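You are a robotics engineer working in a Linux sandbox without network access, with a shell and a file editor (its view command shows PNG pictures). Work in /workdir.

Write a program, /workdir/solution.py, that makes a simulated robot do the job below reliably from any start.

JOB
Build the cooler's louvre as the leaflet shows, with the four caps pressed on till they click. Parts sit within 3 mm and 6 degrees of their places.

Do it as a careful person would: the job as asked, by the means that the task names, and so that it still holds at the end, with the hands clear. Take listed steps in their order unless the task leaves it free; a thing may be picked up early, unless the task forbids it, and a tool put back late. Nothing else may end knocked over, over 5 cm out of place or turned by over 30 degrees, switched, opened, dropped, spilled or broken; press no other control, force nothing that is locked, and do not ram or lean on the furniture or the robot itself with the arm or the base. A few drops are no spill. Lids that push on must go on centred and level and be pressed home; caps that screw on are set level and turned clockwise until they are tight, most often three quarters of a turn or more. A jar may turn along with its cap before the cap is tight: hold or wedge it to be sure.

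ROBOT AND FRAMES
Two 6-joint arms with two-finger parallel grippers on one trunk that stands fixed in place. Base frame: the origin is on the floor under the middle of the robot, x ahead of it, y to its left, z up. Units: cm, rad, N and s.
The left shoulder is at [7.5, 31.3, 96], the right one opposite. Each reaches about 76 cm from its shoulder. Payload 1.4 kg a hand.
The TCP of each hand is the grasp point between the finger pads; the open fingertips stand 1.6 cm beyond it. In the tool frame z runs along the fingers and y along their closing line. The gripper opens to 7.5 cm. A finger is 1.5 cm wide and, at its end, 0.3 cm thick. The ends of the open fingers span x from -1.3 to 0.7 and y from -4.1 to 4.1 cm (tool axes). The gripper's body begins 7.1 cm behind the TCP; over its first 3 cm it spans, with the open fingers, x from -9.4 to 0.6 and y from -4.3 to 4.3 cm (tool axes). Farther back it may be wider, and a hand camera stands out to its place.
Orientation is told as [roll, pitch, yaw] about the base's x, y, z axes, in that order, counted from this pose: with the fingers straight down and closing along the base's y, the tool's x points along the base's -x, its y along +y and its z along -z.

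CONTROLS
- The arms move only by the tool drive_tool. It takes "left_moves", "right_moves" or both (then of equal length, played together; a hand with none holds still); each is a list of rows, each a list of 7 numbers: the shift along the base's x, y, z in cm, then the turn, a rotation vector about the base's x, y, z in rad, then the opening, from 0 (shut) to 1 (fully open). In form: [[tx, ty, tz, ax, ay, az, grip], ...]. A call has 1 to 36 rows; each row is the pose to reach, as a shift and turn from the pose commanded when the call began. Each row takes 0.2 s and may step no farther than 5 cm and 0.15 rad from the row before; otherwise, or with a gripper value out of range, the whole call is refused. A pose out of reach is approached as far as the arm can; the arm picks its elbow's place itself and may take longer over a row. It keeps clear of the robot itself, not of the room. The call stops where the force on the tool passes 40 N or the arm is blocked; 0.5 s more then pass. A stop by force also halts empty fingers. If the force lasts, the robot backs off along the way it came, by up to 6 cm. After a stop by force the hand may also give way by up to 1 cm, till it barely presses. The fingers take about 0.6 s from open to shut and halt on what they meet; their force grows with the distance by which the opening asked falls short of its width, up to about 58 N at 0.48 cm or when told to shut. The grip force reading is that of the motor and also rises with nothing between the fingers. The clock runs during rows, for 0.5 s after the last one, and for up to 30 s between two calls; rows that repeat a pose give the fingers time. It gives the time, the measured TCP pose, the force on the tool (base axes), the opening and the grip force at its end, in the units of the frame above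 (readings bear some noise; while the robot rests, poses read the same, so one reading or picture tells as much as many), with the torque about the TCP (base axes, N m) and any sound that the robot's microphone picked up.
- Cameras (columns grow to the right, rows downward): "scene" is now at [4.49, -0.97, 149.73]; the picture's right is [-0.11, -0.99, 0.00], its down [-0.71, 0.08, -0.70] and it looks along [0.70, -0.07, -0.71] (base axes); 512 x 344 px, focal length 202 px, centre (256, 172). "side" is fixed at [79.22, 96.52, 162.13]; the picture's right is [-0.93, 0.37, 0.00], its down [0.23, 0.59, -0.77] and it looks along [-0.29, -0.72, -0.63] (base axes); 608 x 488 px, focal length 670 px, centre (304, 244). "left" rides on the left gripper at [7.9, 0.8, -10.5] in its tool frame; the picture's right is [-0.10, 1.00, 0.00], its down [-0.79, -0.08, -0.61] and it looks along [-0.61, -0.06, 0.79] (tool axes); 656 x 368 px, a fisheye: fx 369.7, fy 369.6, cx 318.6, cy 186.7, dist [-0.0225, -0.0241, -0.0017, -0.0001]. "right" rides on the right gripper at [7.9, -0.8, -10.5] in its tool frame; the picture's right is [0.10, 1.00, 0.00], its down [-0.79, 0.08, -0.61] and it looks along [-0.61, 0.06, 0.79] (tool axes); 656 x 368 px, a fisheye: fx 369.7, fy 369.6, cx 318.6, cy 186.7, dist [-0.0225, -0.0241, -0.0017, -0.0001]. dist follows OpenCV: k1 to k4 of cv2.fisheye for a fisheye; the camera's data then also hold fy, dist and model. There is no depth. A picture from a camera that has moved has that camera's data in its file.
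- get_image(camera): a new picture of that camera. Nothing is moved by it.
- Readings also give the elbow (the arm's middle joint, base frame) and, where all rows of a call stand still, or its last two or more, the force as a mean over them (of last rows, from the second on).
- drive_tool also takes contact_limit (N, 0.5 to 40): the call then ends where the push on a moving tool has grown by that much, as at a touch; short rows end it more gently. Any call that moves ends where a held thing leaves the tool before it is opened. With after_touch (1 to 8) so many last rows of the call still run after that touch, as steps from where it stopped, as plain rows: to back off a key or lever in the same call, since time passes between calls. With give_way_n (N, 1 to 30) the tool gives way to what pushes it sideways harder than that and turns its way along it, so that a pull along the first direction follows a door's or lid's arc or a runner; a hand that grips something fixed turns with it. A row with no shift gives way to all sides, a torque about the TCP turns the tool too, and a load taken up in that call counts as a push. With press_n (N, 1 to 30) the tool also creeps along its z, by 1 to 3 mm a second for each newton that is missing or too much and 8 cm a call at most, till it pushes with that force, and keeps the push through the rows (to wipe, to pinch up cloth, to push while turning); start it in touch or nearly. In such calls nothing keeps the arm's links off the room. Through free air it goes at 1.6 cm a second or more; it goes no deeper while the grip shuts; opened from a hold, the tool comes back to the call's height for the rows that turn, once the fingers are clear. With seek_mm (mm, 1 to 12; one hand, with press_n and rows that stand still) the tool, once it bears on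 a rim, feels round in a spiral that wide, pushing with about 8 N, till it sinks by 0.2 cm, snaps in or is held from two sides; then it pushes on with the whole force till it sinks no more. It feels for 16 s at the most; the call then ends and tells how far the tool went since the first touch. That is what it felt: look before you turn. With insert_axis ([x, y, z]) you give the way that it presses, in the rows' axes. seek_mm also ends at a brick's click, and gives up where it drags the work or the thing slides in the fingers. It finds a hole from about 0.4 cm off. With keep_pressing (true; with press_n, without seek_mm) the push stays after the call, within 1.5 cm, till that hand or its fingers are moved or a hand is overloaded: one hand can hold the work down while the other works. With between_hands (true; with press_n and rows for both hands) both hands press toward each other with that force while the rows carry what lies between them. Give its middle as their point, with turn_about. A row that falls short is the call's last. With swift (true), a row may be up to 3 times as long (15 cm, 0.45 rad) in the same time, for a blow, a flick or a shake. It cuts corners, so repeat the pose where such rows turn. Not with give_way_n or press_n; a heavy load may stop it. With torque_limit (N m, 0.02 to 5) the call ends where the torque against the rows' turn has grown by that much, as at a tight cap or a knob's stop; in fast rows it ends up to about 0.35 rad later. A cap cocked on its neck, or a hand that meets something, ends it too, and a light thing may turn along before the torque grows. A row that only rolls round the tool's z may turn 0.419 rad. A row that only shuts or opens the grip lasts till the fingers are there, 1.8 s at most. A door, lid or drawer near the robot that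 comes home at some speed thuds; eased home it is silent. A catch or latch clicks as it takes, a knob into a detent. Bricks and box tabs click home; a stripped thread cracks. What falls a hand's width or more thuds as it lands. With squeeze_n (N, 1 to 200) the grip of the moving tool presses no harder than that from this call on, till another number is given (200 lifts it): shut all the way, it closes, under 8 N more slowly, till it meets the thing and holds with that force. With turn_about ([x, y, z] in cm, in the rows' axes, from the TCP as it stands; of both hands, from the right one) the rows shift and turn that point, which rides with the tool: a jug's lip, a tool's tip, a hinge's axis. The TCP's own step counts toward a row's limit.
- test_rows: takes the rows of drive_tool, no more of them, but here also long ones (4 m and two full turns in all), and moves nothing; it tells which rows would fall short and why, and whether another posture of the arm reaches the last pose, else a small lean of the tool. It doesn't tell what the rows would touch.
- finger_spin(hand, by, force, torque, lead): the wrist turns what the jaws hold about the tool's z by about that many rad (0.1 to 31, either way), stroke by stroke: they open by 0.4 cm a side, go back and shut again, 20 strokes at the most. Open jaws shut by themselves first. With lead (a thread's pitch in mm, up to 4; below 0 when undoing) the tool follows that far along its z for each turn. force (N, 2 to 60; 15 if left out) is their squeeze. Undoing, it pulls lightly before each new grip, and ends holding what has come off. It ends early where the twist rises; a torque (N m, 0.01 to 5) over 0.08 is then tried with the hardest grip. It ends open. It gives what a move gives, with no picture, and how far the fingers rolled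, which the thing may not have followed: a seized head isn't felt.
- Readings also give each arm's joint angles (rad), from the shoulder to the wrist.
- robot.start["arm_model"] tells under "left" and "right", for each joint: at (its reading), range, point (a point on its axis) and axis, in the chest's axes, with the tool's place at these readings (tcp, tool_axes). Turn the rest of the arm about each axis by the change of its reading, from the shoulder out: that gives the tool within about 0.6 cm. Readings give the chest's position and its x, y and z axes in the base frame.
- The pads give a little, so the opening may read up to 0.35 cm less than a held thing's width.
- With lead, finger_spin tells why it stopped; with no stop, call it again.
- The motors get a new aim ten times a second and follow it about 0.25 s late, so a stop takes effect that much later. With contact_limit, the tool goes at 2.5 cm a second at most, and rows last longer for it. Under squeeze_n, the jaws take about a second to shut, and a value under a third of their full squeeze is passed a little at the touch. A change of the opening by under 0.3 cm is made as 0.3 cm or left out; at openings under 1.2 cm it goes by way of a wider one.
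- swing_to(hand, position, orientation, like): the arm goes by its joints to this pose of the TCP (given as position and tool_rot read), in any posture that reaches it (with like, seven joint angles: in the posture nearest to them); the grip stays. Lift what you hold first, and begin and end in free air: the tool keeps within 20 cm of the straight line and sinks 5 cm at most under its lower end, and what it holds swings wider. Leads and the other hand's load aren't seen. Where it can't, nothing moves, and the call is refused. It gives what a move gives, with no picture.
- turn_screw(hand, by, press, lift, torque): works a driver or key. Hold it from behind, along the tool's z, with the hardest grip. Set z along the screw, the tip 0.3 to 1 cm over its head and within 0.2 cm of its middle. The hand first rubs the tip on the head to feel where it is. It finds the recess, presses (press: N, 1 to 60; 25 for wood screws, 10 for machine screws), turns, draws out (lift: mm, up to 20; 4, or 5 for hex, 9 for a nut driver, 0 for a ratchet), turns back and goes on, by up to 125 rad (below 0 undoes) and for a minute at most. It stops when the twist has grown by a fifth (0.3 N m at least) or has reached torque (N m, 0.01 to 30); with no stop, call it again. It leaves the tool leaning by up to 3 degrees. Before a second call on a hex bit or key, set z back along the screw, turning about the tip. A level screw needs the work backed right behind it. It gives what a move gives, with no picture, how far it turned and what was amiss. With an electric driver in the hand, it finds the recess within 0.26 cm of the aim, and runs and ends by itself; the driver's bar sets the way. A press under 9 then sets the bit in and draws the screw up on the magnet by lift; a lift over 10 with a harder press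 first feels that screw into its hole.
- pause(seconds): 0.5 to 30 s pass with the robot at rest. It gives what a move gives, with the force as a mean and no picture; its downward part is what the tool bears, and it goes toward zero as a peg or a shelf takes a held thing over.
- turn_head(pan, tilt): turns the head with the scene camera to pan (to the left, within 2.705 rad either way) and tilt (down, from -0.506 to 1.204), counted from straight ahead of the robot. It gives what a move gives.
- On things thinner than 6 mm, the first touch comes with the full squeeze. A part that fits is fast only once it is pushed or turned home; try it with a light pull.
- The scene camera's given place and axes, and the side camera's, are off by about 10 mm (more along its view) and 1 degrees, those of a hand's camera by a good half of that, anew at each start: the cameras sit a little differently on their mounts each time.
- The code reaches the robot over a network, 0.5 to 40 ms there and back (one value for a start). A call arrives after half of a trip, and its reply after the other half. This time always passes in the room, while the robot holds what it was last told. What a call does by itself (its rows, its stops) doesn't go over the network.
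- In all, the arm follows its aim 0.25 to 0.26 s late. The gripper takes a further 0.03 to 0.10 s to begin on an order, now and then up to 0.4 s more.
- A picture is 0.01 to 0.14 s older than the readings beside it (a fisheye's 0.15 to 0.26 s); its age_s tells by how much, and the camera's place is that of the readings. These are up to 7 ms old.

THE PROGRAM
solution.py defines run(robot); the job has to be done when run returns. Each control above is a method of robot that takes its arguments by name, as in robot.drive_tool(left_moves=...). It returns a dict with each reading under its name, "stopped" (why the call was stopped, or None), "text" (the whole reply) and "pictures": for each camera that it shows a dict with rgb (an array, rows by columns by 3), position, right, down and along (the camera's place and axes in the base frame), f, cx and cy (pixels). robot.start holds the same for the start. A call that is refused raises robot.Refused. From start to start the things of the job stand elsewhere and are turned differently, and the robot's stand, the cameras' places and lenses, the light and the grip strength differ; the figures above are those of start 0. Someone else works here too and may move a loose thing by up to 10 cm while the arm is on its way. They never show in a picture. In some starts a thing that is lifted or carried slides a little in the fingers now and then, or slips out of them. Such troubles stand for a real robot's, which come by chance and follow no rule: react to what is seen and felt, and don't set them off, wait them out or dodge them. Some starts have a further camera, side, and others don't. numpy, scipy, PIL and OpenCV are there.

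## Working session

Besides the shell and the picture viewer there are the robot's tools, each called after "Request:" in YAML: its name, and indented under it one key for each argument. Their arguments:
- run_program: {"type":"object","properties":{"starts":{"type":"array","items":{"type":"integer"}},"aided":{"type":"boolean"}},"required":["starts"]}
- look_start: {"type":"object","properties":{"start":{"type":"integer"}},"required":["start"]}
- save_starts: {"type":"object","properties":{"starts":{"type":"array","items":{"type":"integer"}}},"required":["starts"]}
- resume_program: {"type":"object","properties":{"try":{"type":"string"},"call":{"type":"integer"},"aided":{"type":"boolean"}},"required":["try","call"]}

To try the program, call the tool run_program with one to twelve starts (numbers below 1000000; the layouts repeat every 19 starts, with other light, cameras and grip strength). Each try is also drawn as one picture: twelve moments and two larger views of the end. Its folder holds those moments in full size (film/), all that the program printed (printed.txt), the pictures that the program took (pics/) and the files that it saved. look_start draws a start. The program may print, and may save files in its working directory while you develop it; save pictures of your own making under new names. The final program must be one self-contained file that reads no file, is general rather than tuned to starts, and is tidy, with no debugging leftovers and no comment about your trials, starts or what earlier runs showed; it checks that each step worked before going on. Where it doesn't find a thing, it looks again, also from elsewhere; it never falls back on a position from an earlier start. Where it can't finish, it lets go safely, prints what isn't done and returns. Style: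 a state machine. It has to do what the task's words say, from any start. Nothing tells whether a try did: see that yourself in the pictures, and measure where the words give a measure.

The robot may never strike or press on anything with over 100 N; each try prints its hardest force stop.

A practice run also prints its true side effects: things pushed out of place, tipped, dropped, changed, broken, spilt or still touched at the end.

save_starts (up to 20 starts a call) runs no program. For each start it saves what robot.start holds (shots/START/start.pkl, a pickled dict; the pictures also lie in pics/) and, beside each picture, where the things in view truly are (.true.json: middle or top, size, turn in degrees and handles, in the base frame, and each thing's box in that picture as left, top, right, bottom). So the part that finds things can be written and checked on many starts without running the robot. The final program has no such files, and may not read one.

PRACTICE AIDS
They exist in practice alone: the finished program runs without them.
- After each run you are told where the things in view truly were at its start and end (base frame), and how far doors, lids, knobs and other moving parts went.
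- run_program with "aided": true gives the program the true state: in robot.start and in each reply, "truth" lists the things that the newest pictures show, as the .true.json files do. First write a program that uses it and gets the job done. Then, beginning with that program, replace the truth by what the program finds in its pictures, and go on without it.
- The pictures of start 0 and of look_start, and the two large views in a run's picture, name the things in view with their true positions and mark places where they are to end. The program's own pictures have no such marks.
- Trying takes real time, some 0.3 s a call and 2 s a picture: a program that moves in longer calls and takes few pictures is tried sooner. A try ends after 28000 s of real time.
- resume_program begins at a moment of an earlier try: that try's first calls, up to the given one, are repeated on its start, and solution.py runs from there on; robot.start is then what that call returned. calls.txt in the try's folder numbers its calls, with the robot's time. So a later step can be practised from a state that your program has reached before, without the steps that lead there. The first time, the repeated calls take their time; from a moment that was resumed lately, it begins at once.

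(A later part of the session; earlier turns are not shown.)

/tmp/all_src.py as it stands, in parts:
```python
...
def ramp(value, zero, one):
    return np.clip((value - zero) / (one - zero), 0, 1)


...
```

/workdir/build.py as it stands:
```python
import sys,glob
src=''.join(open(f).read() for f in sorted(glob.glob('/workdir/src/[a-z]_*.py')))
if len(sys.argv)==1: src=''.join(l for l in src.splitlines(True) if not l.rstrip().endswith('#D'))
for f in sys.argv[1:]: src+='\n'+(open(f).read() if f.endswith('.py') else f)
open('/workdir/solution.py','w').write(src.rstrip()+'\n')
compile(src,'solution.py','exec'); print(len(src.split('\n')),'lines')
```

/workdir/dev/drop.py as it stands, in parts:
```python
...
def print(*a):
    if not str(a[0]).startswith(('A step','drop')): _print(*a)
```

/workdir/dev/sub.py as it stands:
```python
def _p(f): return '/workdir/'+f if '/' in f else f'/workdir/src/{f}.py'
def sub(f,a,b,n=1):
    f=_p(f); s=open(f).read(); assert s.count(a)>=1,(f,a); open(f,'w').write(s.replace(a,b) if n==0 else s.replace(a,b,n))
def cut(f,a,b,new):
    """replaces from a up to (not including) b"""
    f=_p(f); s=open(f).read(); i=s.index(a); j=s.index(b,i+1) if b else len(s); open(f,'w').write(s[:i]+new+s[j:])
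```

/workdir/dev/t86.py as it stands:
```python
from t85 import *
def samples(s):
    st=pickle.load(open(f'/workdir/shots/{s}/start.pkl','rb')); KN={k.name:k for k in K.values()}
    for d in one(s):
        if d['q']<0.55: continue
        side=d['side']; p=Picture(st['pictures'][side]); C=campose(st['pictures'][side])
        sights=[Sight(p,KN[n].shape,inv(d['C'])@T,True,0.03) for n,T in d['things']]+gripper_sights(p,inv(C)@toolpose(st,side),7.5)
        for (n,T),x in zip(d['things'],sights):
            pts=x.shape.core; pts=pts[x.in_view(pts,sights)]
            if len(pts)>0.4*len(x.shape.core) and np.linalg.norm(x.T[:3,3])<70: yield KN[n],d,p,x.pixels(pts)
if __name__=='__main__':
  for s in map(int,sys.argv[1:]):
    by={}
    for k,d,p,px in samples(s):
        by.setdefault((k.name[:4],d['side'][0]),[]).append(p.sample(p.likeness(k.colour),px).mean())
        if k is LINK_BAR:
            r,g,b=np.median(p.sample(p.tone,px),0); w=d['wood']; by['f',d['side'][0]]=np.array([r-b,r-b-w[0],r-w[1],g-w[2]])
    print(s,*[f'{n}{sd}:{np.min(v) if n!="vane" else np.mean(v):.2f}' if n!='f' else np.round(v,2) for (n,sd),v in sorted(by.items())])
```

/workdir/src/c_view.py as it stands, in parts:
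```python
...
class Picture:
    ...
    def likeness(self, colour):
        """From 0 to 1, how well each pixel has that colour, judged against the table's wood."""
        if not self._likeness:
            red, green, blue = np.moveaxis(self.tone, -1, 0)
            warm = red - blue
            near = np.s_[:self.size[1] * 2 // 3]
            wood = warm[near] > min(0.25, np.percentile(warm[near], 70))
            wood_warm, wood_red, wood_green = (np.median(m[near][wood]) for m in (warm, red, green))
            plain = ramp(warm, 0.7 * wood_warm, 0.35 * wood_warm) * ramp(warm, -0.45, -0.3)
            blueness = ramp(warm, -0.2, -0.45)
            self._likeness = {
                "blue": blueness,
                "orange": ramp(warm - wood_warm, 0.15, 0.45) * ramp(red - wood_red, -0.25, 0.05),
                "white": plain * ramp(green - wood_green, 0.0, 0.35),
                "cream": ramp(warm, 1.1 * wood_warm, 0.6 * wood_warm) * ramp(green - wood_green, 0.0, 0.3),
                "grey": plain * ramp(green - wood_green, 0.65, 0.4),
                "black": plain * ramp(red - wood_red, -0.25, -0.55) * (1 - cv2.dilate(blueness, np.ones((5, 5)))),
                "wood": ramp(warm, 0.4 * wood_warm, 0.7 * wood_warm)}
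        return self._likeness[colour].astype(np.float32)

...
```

```bash
cd /workdir/dev && cat > /tmp/e.py <<'E'
from sub import *
sub('c_view','''                "orange": ramp(warm - wood_warm, 0.15, 0.45) * ramp(red - wood_red, -0.25, 0.05),''','''                "orange": ramp(warm - wood_warm + 2 * redder, 0.25, 0.6) * ramp(red - wood_red, -0.5, -0.2),''')
sub('c_view','''            blueness = ramp(warm, -0.2, -0.45)''','''            blueness, redder = ramp(warm, -0.2, -0.45), red - green - (wood_red - wood_green)''')
E
python3 - < /tmp/e.py; (python3 t85.py $(seq 1019 1058) > /tmp/a.txt & python3 t85.py $(seq 1059 1098) > /tmp/b.txt; wait); python3 t87.py | grep -A1 -E "old|sum|max" | grep -v '^--'; python3 t86.py $(seq 1019 1098) > /tmp/c.txt; python3 - <<'E'
import re,collections
by=collections.defaultdict(list)
for l in open('/tmp/c.txt'):
    for k,v in re.findall(r'(\w+):(\d\.\d+)',l): by[k].append((float(v),int(l.split()[0])))
for k,v in by.items(): print(k,len(v),sorted(v)[:8])
W=[]
for l in list(open('/tmp/a.txt'))+list(open('/tmp/b.txt')):
    x=[float(a) for a in re.findall(r'[\d.]+',l)]; W.append(x)
for k,n in ((2,'warm L'),(6,'warm R'),(3,'red L'),(7,'red R'),(1,'qL'),(5,'qR')):
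    v=sorted((w[k],int(w[0])) for w in W); print(n,v[:5],v[-4:])
E
```

```text
old
   start 127 [0.29 0.38 0.42 0.48 0.5  0.51] [0.04 0.05 0.05 0.05] [0.022 0.042 0.073 0.085]
sum1
   start 127 [0.78 0.8  0.81 0.81 0.84 0.85] [0.05 0.05 0.06 0.09] [0.019 0.075 0.087 0.087]
sum1b
   start 127 [0.72 0.81 0.82 0.82 0.82 0.82] [0.07 0.07 0.1  0.15] [0.033 0.114 0.117 0.124]
sum1c
   start 127 [0.72 0.8  0.81 0.82 0.82 0.82] [0.05 0.05 0.06 0.08] [0.019 0.072 0.09  0.091]
sum2
   start 127 [0.8  0.81 0.81 0.84 0.85 0.86] [0.04 0.04 0.05 0.12] [0.018 0.051 0.058 0.093]
max
   start 127 [0.8  0.81 0.83 0.84 0.85 0.86] [0.09 0.09 0.11 0.13] [0.065 0.066 0.156 0.183]
capr 74 [(0.69, 1045), (0.71, 1082), (0.73, 1080), (0.76, 1037), (0.76, 1055), (0.76, 1061), (0.77, 1023), (0.79, 1033)]
keepr 78 [(0.69, 1035), (0.82, 1088), (0.84, 1073), (0.89, 1022), (0.89, 1079), (0.89, 1087), (0.91, 1090), (0.92, 1039)]
linkr 79 [(0.8, 1029), (0.81, 1074), (0.86, 1075), (0.88, 1028), (0.88, 1055), (0.9, 1025), (0.9, 1033), (0.91, 1044)]
vanel 73 [(0.16, 1093), (0.2, 1079), (0.26, 1025), (0.28, 1036), (0.28, 1063), (0.3, 1082), (0.32, 1045), (0.35, 1026)]
capl 26 [(0.1, 1079), (0.38, 1041), (0.51, 1050), (0.52, 1088), (0.58, 1060), (0.59, 1031), (0.64, 1069), (0.67, 1059)]
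linkl 6 [(0.89, 1065), (0.94, 1021), (0.95, 1078), (0.98, 1097), (1.0, 1040), (1.0, 1059)]
framl 3 [(0.35, 1088), (0.53, 1069), (0.98, 1024)]
framr 6 [(0.92, 1088), (0.99, 1067), (1.0, 1024), (1.0, 1025), (1.0, 1033), (1.0, 1069)]
vaner 3 [(0.75, 1025), (0.96, 1033), (0.96, 1067)]
keepl 2 [(1.0, 1065), (1.0, 1081)]
warm L [(0.344, 1063), (0.37, 1036), (0.383, 1049), (0.391, 1021), (0.394, 1050)] [(0.74, 1027), (0.783, 1051), (0.91, 1024), (0.996, 1040)]
warm R [(0.362, 1021), (0.384, 1044), (0.401, 1063), (0.402, 1050), (0.417, 1071)] [(0.85, 1040), (0.86, 1064), (0.862, 1035), (0.942, 1079)]
red L [(4.228, 1050), (4.451, 1031), (4.478, 1088), (4.492, 1097), (4.518, 1068)] [(4.964, 1027), (4.997, 1044), (5.005, 1057), (5.022, 1083)]
red R [(4.415, 1050), (4.442, 1088), (4.459, 1073), (4.46, 1075), (4.516, 1024)] [(4.904, 1033), (4.931, 1045), (4.982, 1064), (5.068, 1080)]
qL [(0.4, 1066), (0.44, 1068), (0.44, 1083), (0.48, 1061), (0.5, 1052)] [(0.85, 1059), (0.86, 1050), (0.86, 1067), (0.88, 1088)]
qR [(0.53, 1026), (0.71, 1064), (0.72, 1030), (0.72, 1044), (0.72, 1052)] [(0.94, 1046), (0.94, 1084), (0.95, 1027), (0.95, 1059)]
```

```bash
cd /workdir && python3 build.py dev/rec.py
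```

```text
2719 lines
```

Request:
run_program:
  starts: [208,1014,1079,1093,1063,1040,1050,1035]

```text
start 208: the program ran to its end; ended at 1841 s after 780 calls; force stops 0; side effects: none; picture: runs/053_start208/film.png
truly, at the start (base frame, cm): vane middle [51.0, 27.4, 77.2], turned -99.0 degrees; vane middle [50.6, 24.7, 77.2], turned -99.0 degrees; vane middle [50.1, 21.9, 77.2], turned -99.0 degrees; vane middle [49.7, 19.1, 77.2], turned -99.0 degrees; vane middle [49.2, 16.4, 77.2], turned -99.0 degrees; vane middle [48.8, 13.6, 77.2], turned -99.0 degrees; vane middle [48.3, 10.8, 77.2], turned -99.0 degrees; vane middle [47.9, 8.1, 77.2], turned -99.0 degrees; link bar middle [41.5, -31.7, 77.0], turned -105.0 degrees; keeper strip middle [52.9, -43.7, 76.6], turned -92.0 degrees; keeper strip middle [58.3, -43.9, 76.6], turned -92.0 degrees; press cap middle [70.1, -5.4, 75.7], turned -101.0 degrees; press cap middle [49.2, -63.3, 75.7], turned -151.0 degrees; press cap middle [67.1, -38.0, 75.7], turned 118.0 degrees; press cap middle [64.2, -32.8, 75.7], turned -67.0 degrees; vane stand middle [49.5, 17.8, 75.7], turned -99.0 degrees
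truly, at the end (base frame, cm): vane middle [57.4, -4.9, 78.0], turned -93.0 degrees; vane middle [57.1, -10.5, 78.0], turned -93.0 degrees; vane middle [57.0, -13.3, 78.0], turned -93.0 degrees; vane middle [57.3, -7.7, 78.0], turned -93.0 degrees; vane middle [57.6, -2.1, 78.0], turned -92.0 degrees; vane middle [56.9, -16.1, 78.0], turned -93.0 degrees; vane middle [56.7, -18.9, 78.0], turned -93.0 degrees; vane middle [56.6, -21.7, 78.0], turned -93.0 degrees; link bar middle [57.1, -11.9, 79.4], turned -93.0 degrees; keeper strip middle [49.6, -11.5, 80.0], turned 87.0 degrees; keeper strip middle [64.6, -12.2, 80.0], turned -93.0 degrees; press cap middle [65.2, -0.1, 81.3], turned -78.0 degrees; press cap middle [50.2, 0.7, 81.3], turned -79.0 degrees; press cap middle [64.0, -24.5, 81.3], turned 103.0 degrees; press cap middle [49.0, -23.7, 81.3], turned -13.0 degrees; strip rest middle [55.6, -43.8, 75.5], turned -92.0 degrees
A step failed: the cap did not click home.
A step failed: the cap does not show under the hand.
A step failed: the cap is not where it was.
The louvre is built.

start 1014: the program ran to its end; ended at 1607 s after 715 calls; force stops 0; side effects: none; picture: runs/053_start1014/film.png
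truly, at the start (base frame, cm): vane middle [56.8, 39.5, 77.3], turned -98.0 degrees; vane middle [56.4, 36.7, 77.3], turned -98.0 degrees; vane middle [56.0, 34.0, 77.3], turned -98.0 degrees; vane middle [55.6, 31.2, 77.3], turned -98.0 degrees; vane middle [55.2, 28.4, 77.3], turned -98.0 degrees; vane middle [54.8, 25.6, 77.3], turned -98.0 degrees; vane middle [54.4, 22.9, 77.3], turned -98.0 degrees; vane middle [54.0, 20.1, 77.3], turned -98.0 degrees; link bar middle [41.2, -32.6, 77.1], turned -97.0 degrees; keeper strip middle [49.8, -36.6, 76.7], turned -71.0 degrees; keeper strip middle [54.9, -34.8, 76.7], turned -71.0 degrees; press cap middle [68.9, -35.5, 75.8], turned -121.0 degrees; press cap middle [61.3, -51.8, 75.8], turned 52.0 degrees; press cap middle [78.4, -43.4, 75.8], turned -166.0 degrees; strip rest middle [52.3, -35.7, 75.6], turned -71.0 degrees; vane stand middle [55.4, 29.8, 75.7], turned -98.0 degrees
truly, at the end (base frame, cm): vane middle [57.7, 7.0, 78.0], turned -92.0 degrees; vane middle [57.6, 4.2, 78.0], turned -92.0 degrees; vane middle [57.5, 1.4, 78.0], turned -92.0 degrees; vane middle [57.4, -1.4, 78.0], turned -92.0 degrees; vane middle [57.3, -4.2, 78.0], turned -92.0 degrees; vane middle [57.1, -9.7, 78.0], turned -92.0 degrees; vane middle [57.0, -12.5, 78.0], turned -92.0 degrees; vane middle [57.2, -7.0, 78.0], turned -92.0 degrees; link bar middle [57.4, -2.7, 79.4], turned -92.0 degrees; keeper strip middle [64.8, -3.0, 80.1], turned -92.0 degrees; keeper strip middle [49.8, -2.6, 80.1], turned 88.0 degrees; press cap middle [65.2, 9.2, 81.4], turned -38.0 degrees; press cap middle [49.5, -14.7, 81.4], turned 166.0 degrees; press cap middle [50.2, 9.7, 81.4], turned 117.0 degrees; press cap middle [64.5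, -15.2, 81.4], turned -133.0 degrees; strip rest middle [52.3, -35.7, 75.6], turned -71.0 degrees
The louvre is built.

start 1079: the program ran to its end; ended at 1425 s after 597 calls; force stops 0; side effects: none; picture: runs/053_start1079/film.png
truly, at the start (base frame, cm): vane middle [53.5, 38.6, 77.2], turned -82.0 degrees; vane middle [53.9, 35.9, 77.2], turned -82.0 degrees; vane middle [54.3, 33.1, 77.2], turned -82.0 degrees; vane middle [54.7, 30.3, 77.2], turned -82.0 degrees; vane middle [55.1, 27.6, 77.2], turned -82.0 degrees; vane middle [55.5, 24.8, 77.2], turned -82.0 degrees; vane middle [55.9, 22.0, 77.2], turned -82.0 degrees; vane middle [56.3, 19.2, 77.2], turned -82.0 degrees; link bar middle [40.4, -26.7, 77.0], turned 76.0 degrees; keeper strip middle [46.3, -33.3, 76.6], turned -92.0 degrees; keeper strip middle [51.7, -33.5, 76.6], turned -92.0 degrees; press cap middle [40.9, -3.8, 75.7], turned 171.0 degrees; press cap middle [67.4, -34.6, 75.7], turned -93.0 degrees; strip rest middle [49.0, -33.4, 75.5], turned -92.0 degrees; vane stand middle [54.9, 28.9, 75.7], turned -82.0 degrees
truly, at the end (base frame, cm): vane middle [55.7, -8.4, 78.0], turned -92.0 degrees; vane middle [55.6, -11.2, 78.0], turned -93.0 degrees; vane middle [55.9, -5.6, 78.0], turned -93.0 degrees; vane middle [56.0, -2.8, 78.0], turned -93.0 degrees; vane middle [56.1, 0.0, 78.0], turned -92.0 degrees; vane middle [56.3, 2.8, 78.0], turned -92.0 degrees; vane middle [56.4, 5.6, 78.0], turned -92.0 degrees; vane middle [56.6, 8.3, 78.0], turned -92.0 degrees; link bar middle [56.1, -1.4, 79.4], turned 87.0 degrees; keeper strip middle [48.6, -1.1, 80.0], turned 87.0 degrees; keeper strip middle [63.6, -1.7, 80.0], turned -93.0 degrees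; press cap middle [48.1, -13.3, 81.3], turned 107.0 degrees; press cap middle [64.2, 10.4, 81.3], turned -160.0 degrees; press cap middle [49.2, 11.1, 81.3], turned 83.0 degrees; press cap middle [63.1, -14.0, 81.3], turned -82.0 degrees; strip rest middle [49.0, -33.4, 75.5], turned -92.0 degrees
A step failed: the fingers missed the cap.
A step failed: the cap is not where it was.
The louvre is built.

start 1093: the program ran to its end; ended at 1313 s after 606 calls; force stops 0; side effects: none; picture: runs/053_start1093/film.png
truly, at the start (base frame, cm): vane middle [48.6, 33.1, 76.7], turned -66.0 degrees; vane middle [49.7, 30.5, 76.7], turned -66.0 degrees; vane middle [50.8, 28.0, 76.7], turned -66.0 degrees; vane middle [52.0, 25.4, 76.7], turned -66.0 degrees; vane middle [53.1, 22.8, 76.7], turned -66.0 degrees; vane middle [54.2, 20.3, 76.7], turned -66.0 degrees; vane middle [55.3, 17.7, 76.7], turned -66.0 degrees; vane middle [56.5, 15.1, 76.7], turned -66.0 degrees; link bar middle [44.5, -33.0, 76.5], turned -82.0 degrees; keeper strip middle [62.9, -40.1, 76.1], turned -99.0 degrees; keeper strip middle [68.2, -40.9, 76.1], turned -99.0 degrees; press cap middle [74.2, -4.2, 75.2], turned 94.0 degrees; press cap middle [39.4, -28.1, 75.2], turned 94.0 degrees; press cap middle [56.3, -36.6, 75.2], turned 146.0 degrees; press cap middle [45.2, -51.0, 75.2], turned -179.0 degrees; vane stand middle [52.5, 24.1, 75.1], turned -66.0 degrees
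truly, at the end (base frame, cm): vane middle [57.9, -8.7, 77.5], turned -92.0 degrees; vane middle [58.0, -5.9, 77.5], turned -92.0 degrees; vane middle [58.1, -3.1, 77.5], turned -92.0 degrees; vane middle [58.2, -0.3, 77.5], turned -92.0 degrees; vane middle [58.4, 2.5, 77.5], turned -92.0 degrees; vane middle [57.8, -11.5, 77.5], turned -92.0 degrees; vane middle [57.7, -14.3, 77.5], turned -92.0 degrees; vane middle [57.5, -17.1, 77.5], turned -92.0 degrees; link bar middle [58.0, -7.3, 78.9], turned -92.0 degrees; keeper strip middle [50.4, -7.2, 79.5], turned -92.0 degrees; keeper strip middle [65.4, -7.6, 79.5], turned -92.0 degrees; press cap middle [65.9, 4.6, 80.8], turned 153.0 degrees; press cap middle [50.1, -19.3, 80.8], turned 82.0 degrees; press cap middle [50.9, 5.1, 80.8], turned -169.0 degrees; press cap middle [65.1, -19.8, 80.8], turned -140.0 degrees; vane stand middle [52.5, 24.3, 75.1], turned -66.0 degrees
The louvre is built.

start 1063: the program ran to its end; ended at 1411 s after 649 calls; force stops 0; side effects: none; picture: runs/053_start1063/film.png
truly, at the start (base frame, cm): vane middle [51.0, 27.4, 77.2], turned -99.0 degrees; vane middle [50.6, 24.7, 77.2], turned -99.0 degrees; vane middle [50.1, 21.9, 77.2], turned -99.0 degrees; vane middle [49.7, 19.1, 77.2], turned -99.0 degrees; vane middle [49.2, 16.4, 77.2], turned -99.0 degrees; vane middle [48.8, 13.6, 77.2], turned -99.0 degrees; vane middle [48.3, 10.8, 77.2], turned -99.0 degrees; vane middle [47.9, 8.1, 77.2], turned -99.0 degrees; link bar middle [41.5, -31.7, 77.0], turned -105.0 degrees; keeper strip middle [52.9, -43.7, 76.6], turned -92.0 degrees; keeper strip middle [58.3, -43.9, 76.6], turned -92.0 degrees; press cap middle [67.1, -38.0,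 75.7], turned 118.0 degrees; press cap middle [64.2, -32.8, 75.7], turned -67.0 degrees; vane stand middle [49.5, 17.8, 75.7], turned -99.0 degrees; strip rest middle [55.6, -43.8, 75.5], turned -92.0 degrees
truly, at the end (base frame, cm): vane middle [57.4, -4.9, 78.0], turned -93.0 degrees; vane middle [57.2, -10.4, 78.0], turned -93.0 degrees; vane middle [57.0, -13.3, 78.0], turned -93.0 degrees; vane middle [57.3, -7.7, 78.0], turned -93.0 degrees; vane middle [57.6, -2.1, 78.0], turned -93.0 degrees; vane middle [56.9, -16.0, 78.0], turned -93.0 degrees; vane middle [56.7, -18.9, 78.0], turned -93.0 degrees; vane middle [56.6, -21.6, 78.0], turned -93.0 degrees; link bar middle [57.1, -11.8, 79.4], turned -93.0 degrees; keeper strip middle [49.5, -11.4, 80.0], turned 87.0 degrees; keeper strip middle [64.6, -12.3, 80.0], turned -93.0 degrees; press cap middle [65.2, -0.1, 81.3], turned -93.0 degrees; press cap middle [50.2, 0.7, 81.3], turned -74.0 degrees; press cap middle [49.0, -23.7, 81.3], turned 117.0 degrees; press cap middle [64.0, -24.4, 81.3], turned -67.0 degrees; strip rest middle [55.6, -43.8, 75.5], turned -92.0 degrees
The louvre is built.

start 1040: the program ran to its end; ended at 1214 s after 510 calls; force stops 0; side effects: none; picture: runs/053_start1040/film.png
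truly, at the start (base frame, cm): vane middle [43.4, 44.7, 75.9], turned -76.0 degrees; vane middle [44.1, 42.0, 75.9], turned -76.0 degrees; vane middle [44.8, 39.3, 75.9], turned -76.0 degrees; vane middle [45.4, 36.6, 75.9], turned -76.0 degrees; vane middle [46.1, 33.8, 75.9], turned -76.0 degrees; vane middle [46.8, 31.1, 75.9], turned -76.0 degrees; vane middle [47.4, 28.4, 75.9], turned -76.0 degrees; vane middle [48.1, 25.7, 75.9], turned -76.0 degrees; link bar middle [38.4, 9.3, 75.7], turned -76.0 degrees; keeper strip middle [51.2, -29.2, 75.3], turned -89.0 degrees; keeper strip middle [56.6, -29.1, 75.3], turned -89.0 degrees; press cap middle [62.3, -18.7, 74.4], turned 15.0 degrees; press cap middle [39.7, -11.4, 74.4], turned -5.0 degrees; press cap middle [45.1, -34.1, 74.4], turned 157.0 degrees; press cap middle [71.2, -43.0, 74.4], turned -34.0 degrees; vane stand middle [45.8, 35.2, 74.3], turned -76.0 degrees
truly, at the end (base frame, cm): vane middle [52.8, 1.4, 76.6], turned -91.0 degrees; vane middle [52.7, -4.3, 76.6], turned -91.0 degrees; vane middle [52.6, -7.0, 76.6], turned -91.0 degrees; vane middle [52.7, -1.5, 76.6], turned -91.0 degrees; vane middle [52.8, 4.2, 76.6], turned -91.0 degrees; vane middle [52.9, 7.0, 76.6], turned -91.0 degrees; vane middle [52.9, 9.8, 76.6], turned -91.0 degrees; vane middle [52.9, 12.6, 76.6], turned -91.0 degrees; link bar middle [52.9, 2.7, 78.0], turned -91.0 degrees; keeper strip middle [45.2, 2.9, 78.7], turned 89.0 degrees; keeper strip middle [60.3, 2.6, 78.7], turned -91.0 degrees; press cap middle [45.5, 15.1, 80.0], turned 50.0 degrees; press cap middle [60.5, 14.8, 80.0], turned 26.0 degrees; press cap middle [60.1, -9.6, 80.0], turned 172.0 degrees; press cap middle [45.1, -9.3, 80.0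], turned 0.0 degrees; vane stand middle [45.7, 35.4, 74.3], turned -76.0 degrees
The louvre is built.

start 1050: the program ran to its end; ended at 1163 s after 499 calls; force stops 0; side effects: none; picture: runs/053_start1050/film.png
truly, at the start (base frame, cm): vane middle [27.6, 31.3, 75.4], turned -47.0 degrees; vane middle [29.5, 29.2, 75.4], turned -47.0 degrees; vane middle [31.5, 27.2, 75.4], turned -47.0 degrees; vane middle [33.4, 25.2, 75.4], turned -47.0 degrees; vane middle [35.3, 23.1, 75.4], turned -47.0 degrees; vane middle [37.2, 21.1, 75.4], turned -47.0 degrees; vane middle [39.2, 19.1, 75.4], turned -47.0 degrees; vane middle [41.1, 17.0, 75.4], turned -47.0 degrees; link bar middle [58.7, -39.9, 75.2], turned -47.0 degrees; keeper strip middle [64.9, -30.6, 74.8], turned -47.0 degrees; keeper strip middle [68.8, -27.0, 74.8], turned -47.0 degrees; press cap middle [60.2, -47.8, 73.9], turned 130.0 degrees; press cap middle [74.8, -25.1, 73.9], turned -94.0 degrees; press cap middle [53.2, -40.4, 73.9], turned 78.0 degrees; press cap middle [39.9, -27.1, 73.9], turned -2.0 degrees; vane stand middle [34.4, 24.2, 73.8], turned -47.0 degrees
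truly, at the end (base frame, cm): vane middle [39.7, 1.3, 76.2], turned -51.0 degrees; vane middle [41.5, -0.8, 76.2], turned -51.0 degrees; vane middle [43.2, -3.0, 76.2], turned -51.0 degrees; vane middle [45.0, -5.2, 76.2], turned -51.0 degrees; vane middle [46.8, -7.3, 76.2], turned -51.0 degrees; vane middle [48.5, -9.5, 76.2], turned -51.0 degrees; vane middle [50.3, -11.7, 76.2], turned -51.0 degrees; vane middle [52.1, -13.9, 76.2], turned -51.0 degrees; link bar middle [45.9, -6.2, 77.6], turned -51.0 degrees; keeper strip middle [51.7, -1.6, 78.2], turned -51.0 degrees; keeper strip middle [40.0, -11.0, 78.2], turned -51.0 degrees; press cap middle [59.5, -11.0, 79.5], turned 178.0 degrees; press cap middle [47.8, -20.4, 79.5], turned -76.0 degrees; press cap middle [32.4, -1.5, 79.5], turned 131.0 degrees; press cap middle [44.1, 7.9, 79.5], turned 33.0 degrees; vane stand middle [34.3, 24.1, 73.8], turned -46.0 degrees
The louvre is built.

start 1035: the program ran to its end; ended at 1170 s after 512 calls; force stops 0; side effects: none; picture: runs/053_start1035/film.png
truly, at the start (base frame, cm): vane middle [51.7, 50.6, 75.8], turned -89.0 degrees; vane middle [51.7, 47.8, 75.8], turned -89.0 degrees; vane middle [51.7, 45.0, 75.8], turned -89.0 degrees; vane middle [51.8, 42.2, 75.8], turned -89.0 degrees; vane middle [51.8, 39.4, 75.8], turned -89.0 degrees; vane middle [51.9, 36.6, 75.8], turned -89.0 degrees; vane middle [51.9, 33.8, 75.8], turned -89.0 degrees; vane middle [51.9, 31.0, 75.8], turned -89.0 degrees; link bar middle [40.3, -22.4, 75.6], turned -76.0 degrees; keeper strip middle [50.9, -27.3, 75.2], turned -86.0 degrees; keeper strip middle [56.3, -26.9, 75.2], turned -86.0 degrees; press cap middle [42.0, 6.9, 74.3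], turned 93.0 degrees; press cap middle [66.0, -38.3, 74.3], turned -68.0 degrees; press cap middle [65.5, -23.7, 74.3], turned -140.0 degrees; press cap middle [40.2, -37.7, 74.3], turned -91.0 degrees; strip rest middle [53.6, -27.1, 74.1], turned -86.0 degrees
truly, at the end (base frame, cm): vane middle [53.7, 15.8, 76.5], turned -92.0 degrees; vane middle [53.6, 13.0, 76.5], turned -92.0 degrees; vane middle [53.5, 10.2, 76.5], turned -92.0 degrees; vane middle [53.4, 7.4, 76.5], turned -92.0 degrees; vane middle [53.3, 4.6, 76.5], turned -92.0 degrees; vane middle [53.1, 1.8, 76.5], turned -92.0 degrees; vane middle [52.9, -3.8, 76.5], turned -92.0 degrees; vane middle [53.0, -1.0, 76.5], turned -92.0 degrees; link bar middle [53.4, 6.1, 77.9], turned -92.0 degrees; keeper strip middle [45.7, 6.2, 78.6], turned 88.0 degrees; keeper strip middle [60.7, 5.7, 78.6], turned -92.0 degrees; press cap middle [61.3, 17.9, 79.9], turned 92.0 degrees; press cap middle [60.3, -6.5, 79.9], turned -51.0 degrees; press cap middle [46.3, 18.5, 79.9], turned -91.0 degrees; press cap middle [45.3, -5.9, 79.9], turned -47.0 degrees; vane stand middle [51.8, 40.5, 74.2], turned -88.0 degrees
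A step failed: the fingers missed the cap.
A step failed: the cap is not where it was.
The louvre is built.
```

```bash
cd /workdir && cp solution.py keep/sol_053.py && rm -rf keep/src_053 && cp -r src keep/src_053; for s in 1079 1035; do echo == $s; grep -n -B9 -A7 "missed the cap" runs/053_start$s/notes.txt | cut -c1-170; grep "found" runs/053_start$s/notes.txt | cut -c1-250; done; echo == 208; grep -B28 -A30 "did not click" runs/053_start208/notes.txt | cut -c1-190
```

```text
== 1079
398-[485] STATE take
399-[487]   look r:F0.52/57 L0.64/288 t0.76/80 c1.00 x [-0.39 -0.23 -0.21  0.17 -0.25 -0.06]
400-[487] take right cap [-0.06 -0.02 -3.21 -0.    0.02  0.  ]
401-[488] home 1 [0.07 0.01 0.  ]
402-[489]   look r:F0.56/62 L0.53/227 t0.13/99 c0.00 x [-0.11  0.14  0.08  0.38  0.25  0.07]
403-[490]   look r:F0.53/62 L0.53/227 t0.23/99 c0.00 x [-0.13  0.14  0.07  0.26  0.38  0.12]
404-[490] take right cap [ 0.07  0.01  0.   -0.   -0.   -0.  ]
405-[491] down [-0.02  0.01 -0.03 -0.   -0.   -0.  ] [ 0.6  0.5 -0.9]
406-[492] shut 0.00 0.00 [ 0.1   0.06  0.27  0.01 -0.01 -0.  ]
407:[494] TROUBLE the fingers missed the cap
408-[494] STATE back_off
409-[496] STATE choose
410-[496] MOVE cap right 1.62 lean 0 tilt 48.00 [ 68.02 -19.61] [ 47.2 -13.5] True
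411-[496] STATE take
412-[500]   look r:F0.69/102 L0.61/1733 t0.18/96 l:F0.64/198 L0.82/1105 t0.16/94 c0.00 x [-0.4   0.11  0.01 -0.08  0.13 -0.08 -0.12  0.44 -0.09]
413-[502]   look r:F0.72/102 L0.61/1734 t0.15/98 l:F0.65/198 L0.83/1105 t0.11/96 c0.00 x [-0.4   0.11  0.02 -0.11  0.18 -0.07 -0.03 -0.05 -0.09]
414-[502] TROUBLE the cap is not where it was
[18] found [8, 2, 1, 4] [ 65.98 -35.41]q0.95/250 c0.99 [ 67.81 -19.4 ]q0.93/250 c0.99 [40.24 -3.68]q0.88/262 c0.98 [ 60.74 -22.21]q0.91/263 c0.79
[522] found [8, 2, 1, 4] [ 62.15 -14.69]q0.95/250 c0.99 [64.1   9.63]q0.88/262 c0.98 [49.15 10.82]q0.91/263 c0.79 [ 61.79 -25.16]q0.95/255 c0.78
== 1035
347-[379] STATE take
348-[381]   look r:F0.00/0 L0.00/0 t0.95/100 c0.95 x [-0.05  0.21 -0.15  0.07 -0.37 -0.01]
349-[381] take right cap [ 0.06 -0.56 -2.39 -0.01  0.01 -0.  ]
350-[384] home 3 [0.07 0.06 0.05]
351-[385]   look r:F0.00/0 L0.00/0 t0.23/101 c0.00 x [ 0.68 -0.32  0.16  0.81  0.57  0.04]
352-[386]   look r:F0.00/0 L0.00/0 t0.26/100 c0.00 x [ 0.53 -0.27 -0.02  1.24  0.74  0.13]
353-[386] take right cap [-0.07  0.06  0.05  0.    0.   -0.  ]
354-[387] down [-0.06  0.02 -0.    0.    0.   -0.  ] [-0.1  0.3 -0.9]
355-[388] shut 0.00 0.10 [ 0.1   0.    0.14  0.   -0.01 -0.  ]
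356:[390] TROUBLE the fingers missed the cap
357-[390] STATE back_off
358-[392] STATE choose
359-[392] MOVE cap right 1.22 lean 0 tilt 40.00 [ 71.27 -35.59] [62.71 -4.21] True
360-[392] STATE take
361-[394]   look r:F0.00/0 L0.00/0 t0.96/101 c0.96 x [-0.22  0.11 -0.17 -0.1  -0.2  -0.02]
362-[394] take right cap [-0.14 -0.16 -2.93 -0.02  0.01 -0.  ]
363-[397] home 3 [0.04 0.04 0.09]
[18] found [8, 2, 1, 4] [ 69.48 -21.05]q0.96/251 c0.89 [ 45.41 -37.06]q0.94/169 c0.86 [ 71.27 -35.59]q0.94/246 c0.82 [43.21  7.46]q0.83/266 c0.96
[449] found [8, 2, 1, 4] [46.52 19.42]q0.96/251 c0.89 [62.71 -4.21]q0.94/246 c0.82 [61.5  20.16]q0.83/266 c0.96 [ 39.85 -36.69]q0.87/168 c0.73
== 208
[572] home 1 [0.01 0.03 0.14]
[573]   look r:F0.75/147 L0.65/434 t0.87/99 c0.97 x [ 0.02  0.02 -0.03  0.    0.01 -0.05]
[573] take right cap [ 0.04 -0.04 -0.2   0.    0.01  0.01]
[574] down [ 0.19 -0.03  0.28  0.01 -0.   -0.  ] [-1.9  0.1 -0.2]
[575] shut 1.48 30.30 [ 0.04  0.03  0.3   0.   -0.   -0.  ]
[576] STATE carry
[580]   look r:F0.83/128 L0.42/1340 t0.61/50 l:F0.81/196 L0.67/1175 t0.96/35 c0.93 x [ 0.15 -0.08  0.06  0.02  0.16 -0.06  0.   -0.    0.02]
[580] STATE set_in
[584] home 4 [0.04 0.03 0.15]
[586]   look r:F0.84/133 L0.57/1341 t0.56/51 l:F0.82/193 L0.69/1178 t0.89/31 c1.00 x [-0.06 -0.   -0.04  0.03 -0.03  0.07  0.01 -0.    0.04]
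[586] line cap [-0.02  0.02 -0.05 -0.    0.01 -0.  ] [1.7 0.3 0.4]
[587] lower 0.00 [ 0.04  0.06  0.19 -0.01  0.01  0.  ] [ 1.4 -0.1  1.2]
[589]   look r:F0.88/130 L0.38/1331 t0.63/51 l:F0.81/184 L0.69/1175 t0.78/31 c1.00 x [-0.09 -0.04 -0.07 -0.03  0.04 -0.06 -0.03  0.    0.04]
[589] IN [ 0.05  0.02  0.94 -0.01  0.    0.  ] [ 1.4 -0.1  1.2]
[589] STATE press
[590] press 5 [ 62.31 -24.92  82.  ] [ 1.3  -0.11  5.43] None
[591] press 10 [ 62.24 -24.77  81.8 ] [-0.03 -0.33  9.03] None
[592] press 15 [ 62.21 -24.9   81.55] [-0.61 -0.38 13.98] None
[593] press 20 [ 62.05 -24.78  81.3 ] [-1.54 -0.04 18.48] None
[594] press 25 [ 61.86 -24.87  80.92] [-1.06  0.16 22.72] snap
[595] eased [ 62.3  -24.93  82.  ] [-1.05 -0.17  3.42] pop
[596] press 5 [ 62.25 -24.92  81.82] [ 0.25 -0.46  8.12] None
[597] press 10 [ 62.17 -24.89  81.6 ] [-0.07  0.03 12.45] None
[598] press 15 [ 62.03 -24.82  81.31] [-0.26  0.04 19.36] None
[599] press 20 [ 61.85 -24.86  80.96] [-0.78 -0.52 22.31] snap
[600] eased [ 62.17 -24.79  81.83] [-0.94 -0.21  4.53] pop
[600] NO CLICK
[602]   look r:F0.75/129 L0.60/1320 t0.45/48 l:F0.82/180 L0.77/1149 t0.70/32 c1.00 x [-0.24 -0.03 -0.09 -0.03 -0.08 -0.04  0.03 -0.    0.  ]
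[602] TROUBLE the cap did not click home
[602] STATE back_off
[603] STATE carry
[608]   look r:F0.83/104 L0.63/365 t0.54/44 l:F0.72/447 L0.71/1004 t0.84/20 c1.00 x [ 0.23 -0.23  0.1   0.56  0.13 -0.05  0.12  0.07  0.17]
[608] STATE set_in
[609] home 1 [0.01 0.03 0.01]
[611]   look r:F0.75/89 L0.72/245 t0.56/44 l:F0.55/397 L0.73/317 t0.84/21 c1.00 x [-0.05 -0.04 -0.02  0.12  0.02  0.27  0.04 -0.04 -0.03]
[611] line cap [ 0.12 -0.07  0.02  0.   -0.    0.01] [-1.7 -1.2 -0.1]
[612] lower 0.68 [-0.17 -0.02  0.69  0.    0.    0.01] [-0.7 -0.8  1. ]
[613] lower 0.00 [ 0.05 -0.03  0.05 -0.    0.    0.01] [-0.1  0.  -0.2]
[615]   look r:F0.72/86 L0.69/172 t0.49/48 l:F0.60/241 L0.65/401 t0.61/19 c1.00 x [ 0.05 -0.06 -0.01 -0.24 -0.01  0.51 -0.06  0.08  0.03]
[615] IN [ 0.    0.   -0.08 -0.   -0.01  0.01] [-0.1  0.  -0.2]
[615] STATE release
[619]   look r:F0.75/82 L0.69/262 t0.94/93 l:F0.60/423 L0.73/647 t0.93/85 c0.95 x [-0.01  0.05  0.1   0.25  0.04 -0.33 -0.12  0.01 -0.23]
[619] LEFT cap [-0.12  0.   -0.23 -0.01  0.   -0.  ]
[619] STATE examine
[621]   look r:F0.60/267 L0.60/169 t0.92/89 c0.64 x [-0.31  0.6  -0.24 -0.05 -0.05 -0.05]
[621] examine [-0.09  0.32  0.94] [53.86 45.52] 32.62 270 30.71
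[623]   look r:F0.73/151 L0.68/1091 t0.88/97 c0.92 x [ 0.21 -0.44  0.29  0.07 -0.13 -0.04]
[623] examine [-0.59 -0.39  0.7 ] [93.36 79.02] 56.78 36 53.62
[625]   look r:F0.79/86 L0.61/272 t0.95/97 c1.00 x [ 0.17  0.05 -0.04 -0.05  0.23 -0.03]
[625] examine [ 0.23 -0.68  0.7 ] [145.42 125.03] 96.41 288 92.04
[627]   look r:F0.76/8 L0.80/94 t0.89/91 c0.99 x [-0.02 -0.06 -0.16 -0.08 -0.09 -0.01]
[627] examine [ 0.43 -0.21  0.88] [192.06 164.42] 119.77 288 115.27
[631]   look r:F0.66/239 L0.76/474 t0.91/96 c1.00 x [-0.09  0.31  0.27  0.15  0.02 -0.04]
[631] examine [-0.59  0.4   0.7 ] [234.84 200.87] 145.81 144 127.39
[631] STATE choose
[631] MOVE cap right 1.03 lean 0 tilt 35.00 [ 65.78 -38.26] [ 62.88 -24.75] True
[631] STATE take
[633]   look r:F0.75/75 L0.55/73 t0.11/100 c0.00 x [-0.2   0.59 -0.36  0.07  0.05  0.  ]
[634]   look r:F0.73/75 L0.58/73 t0.13/100 c0.00 x [-0.21  0.6  -0.36  0.18 -0.19 -0.03]
```

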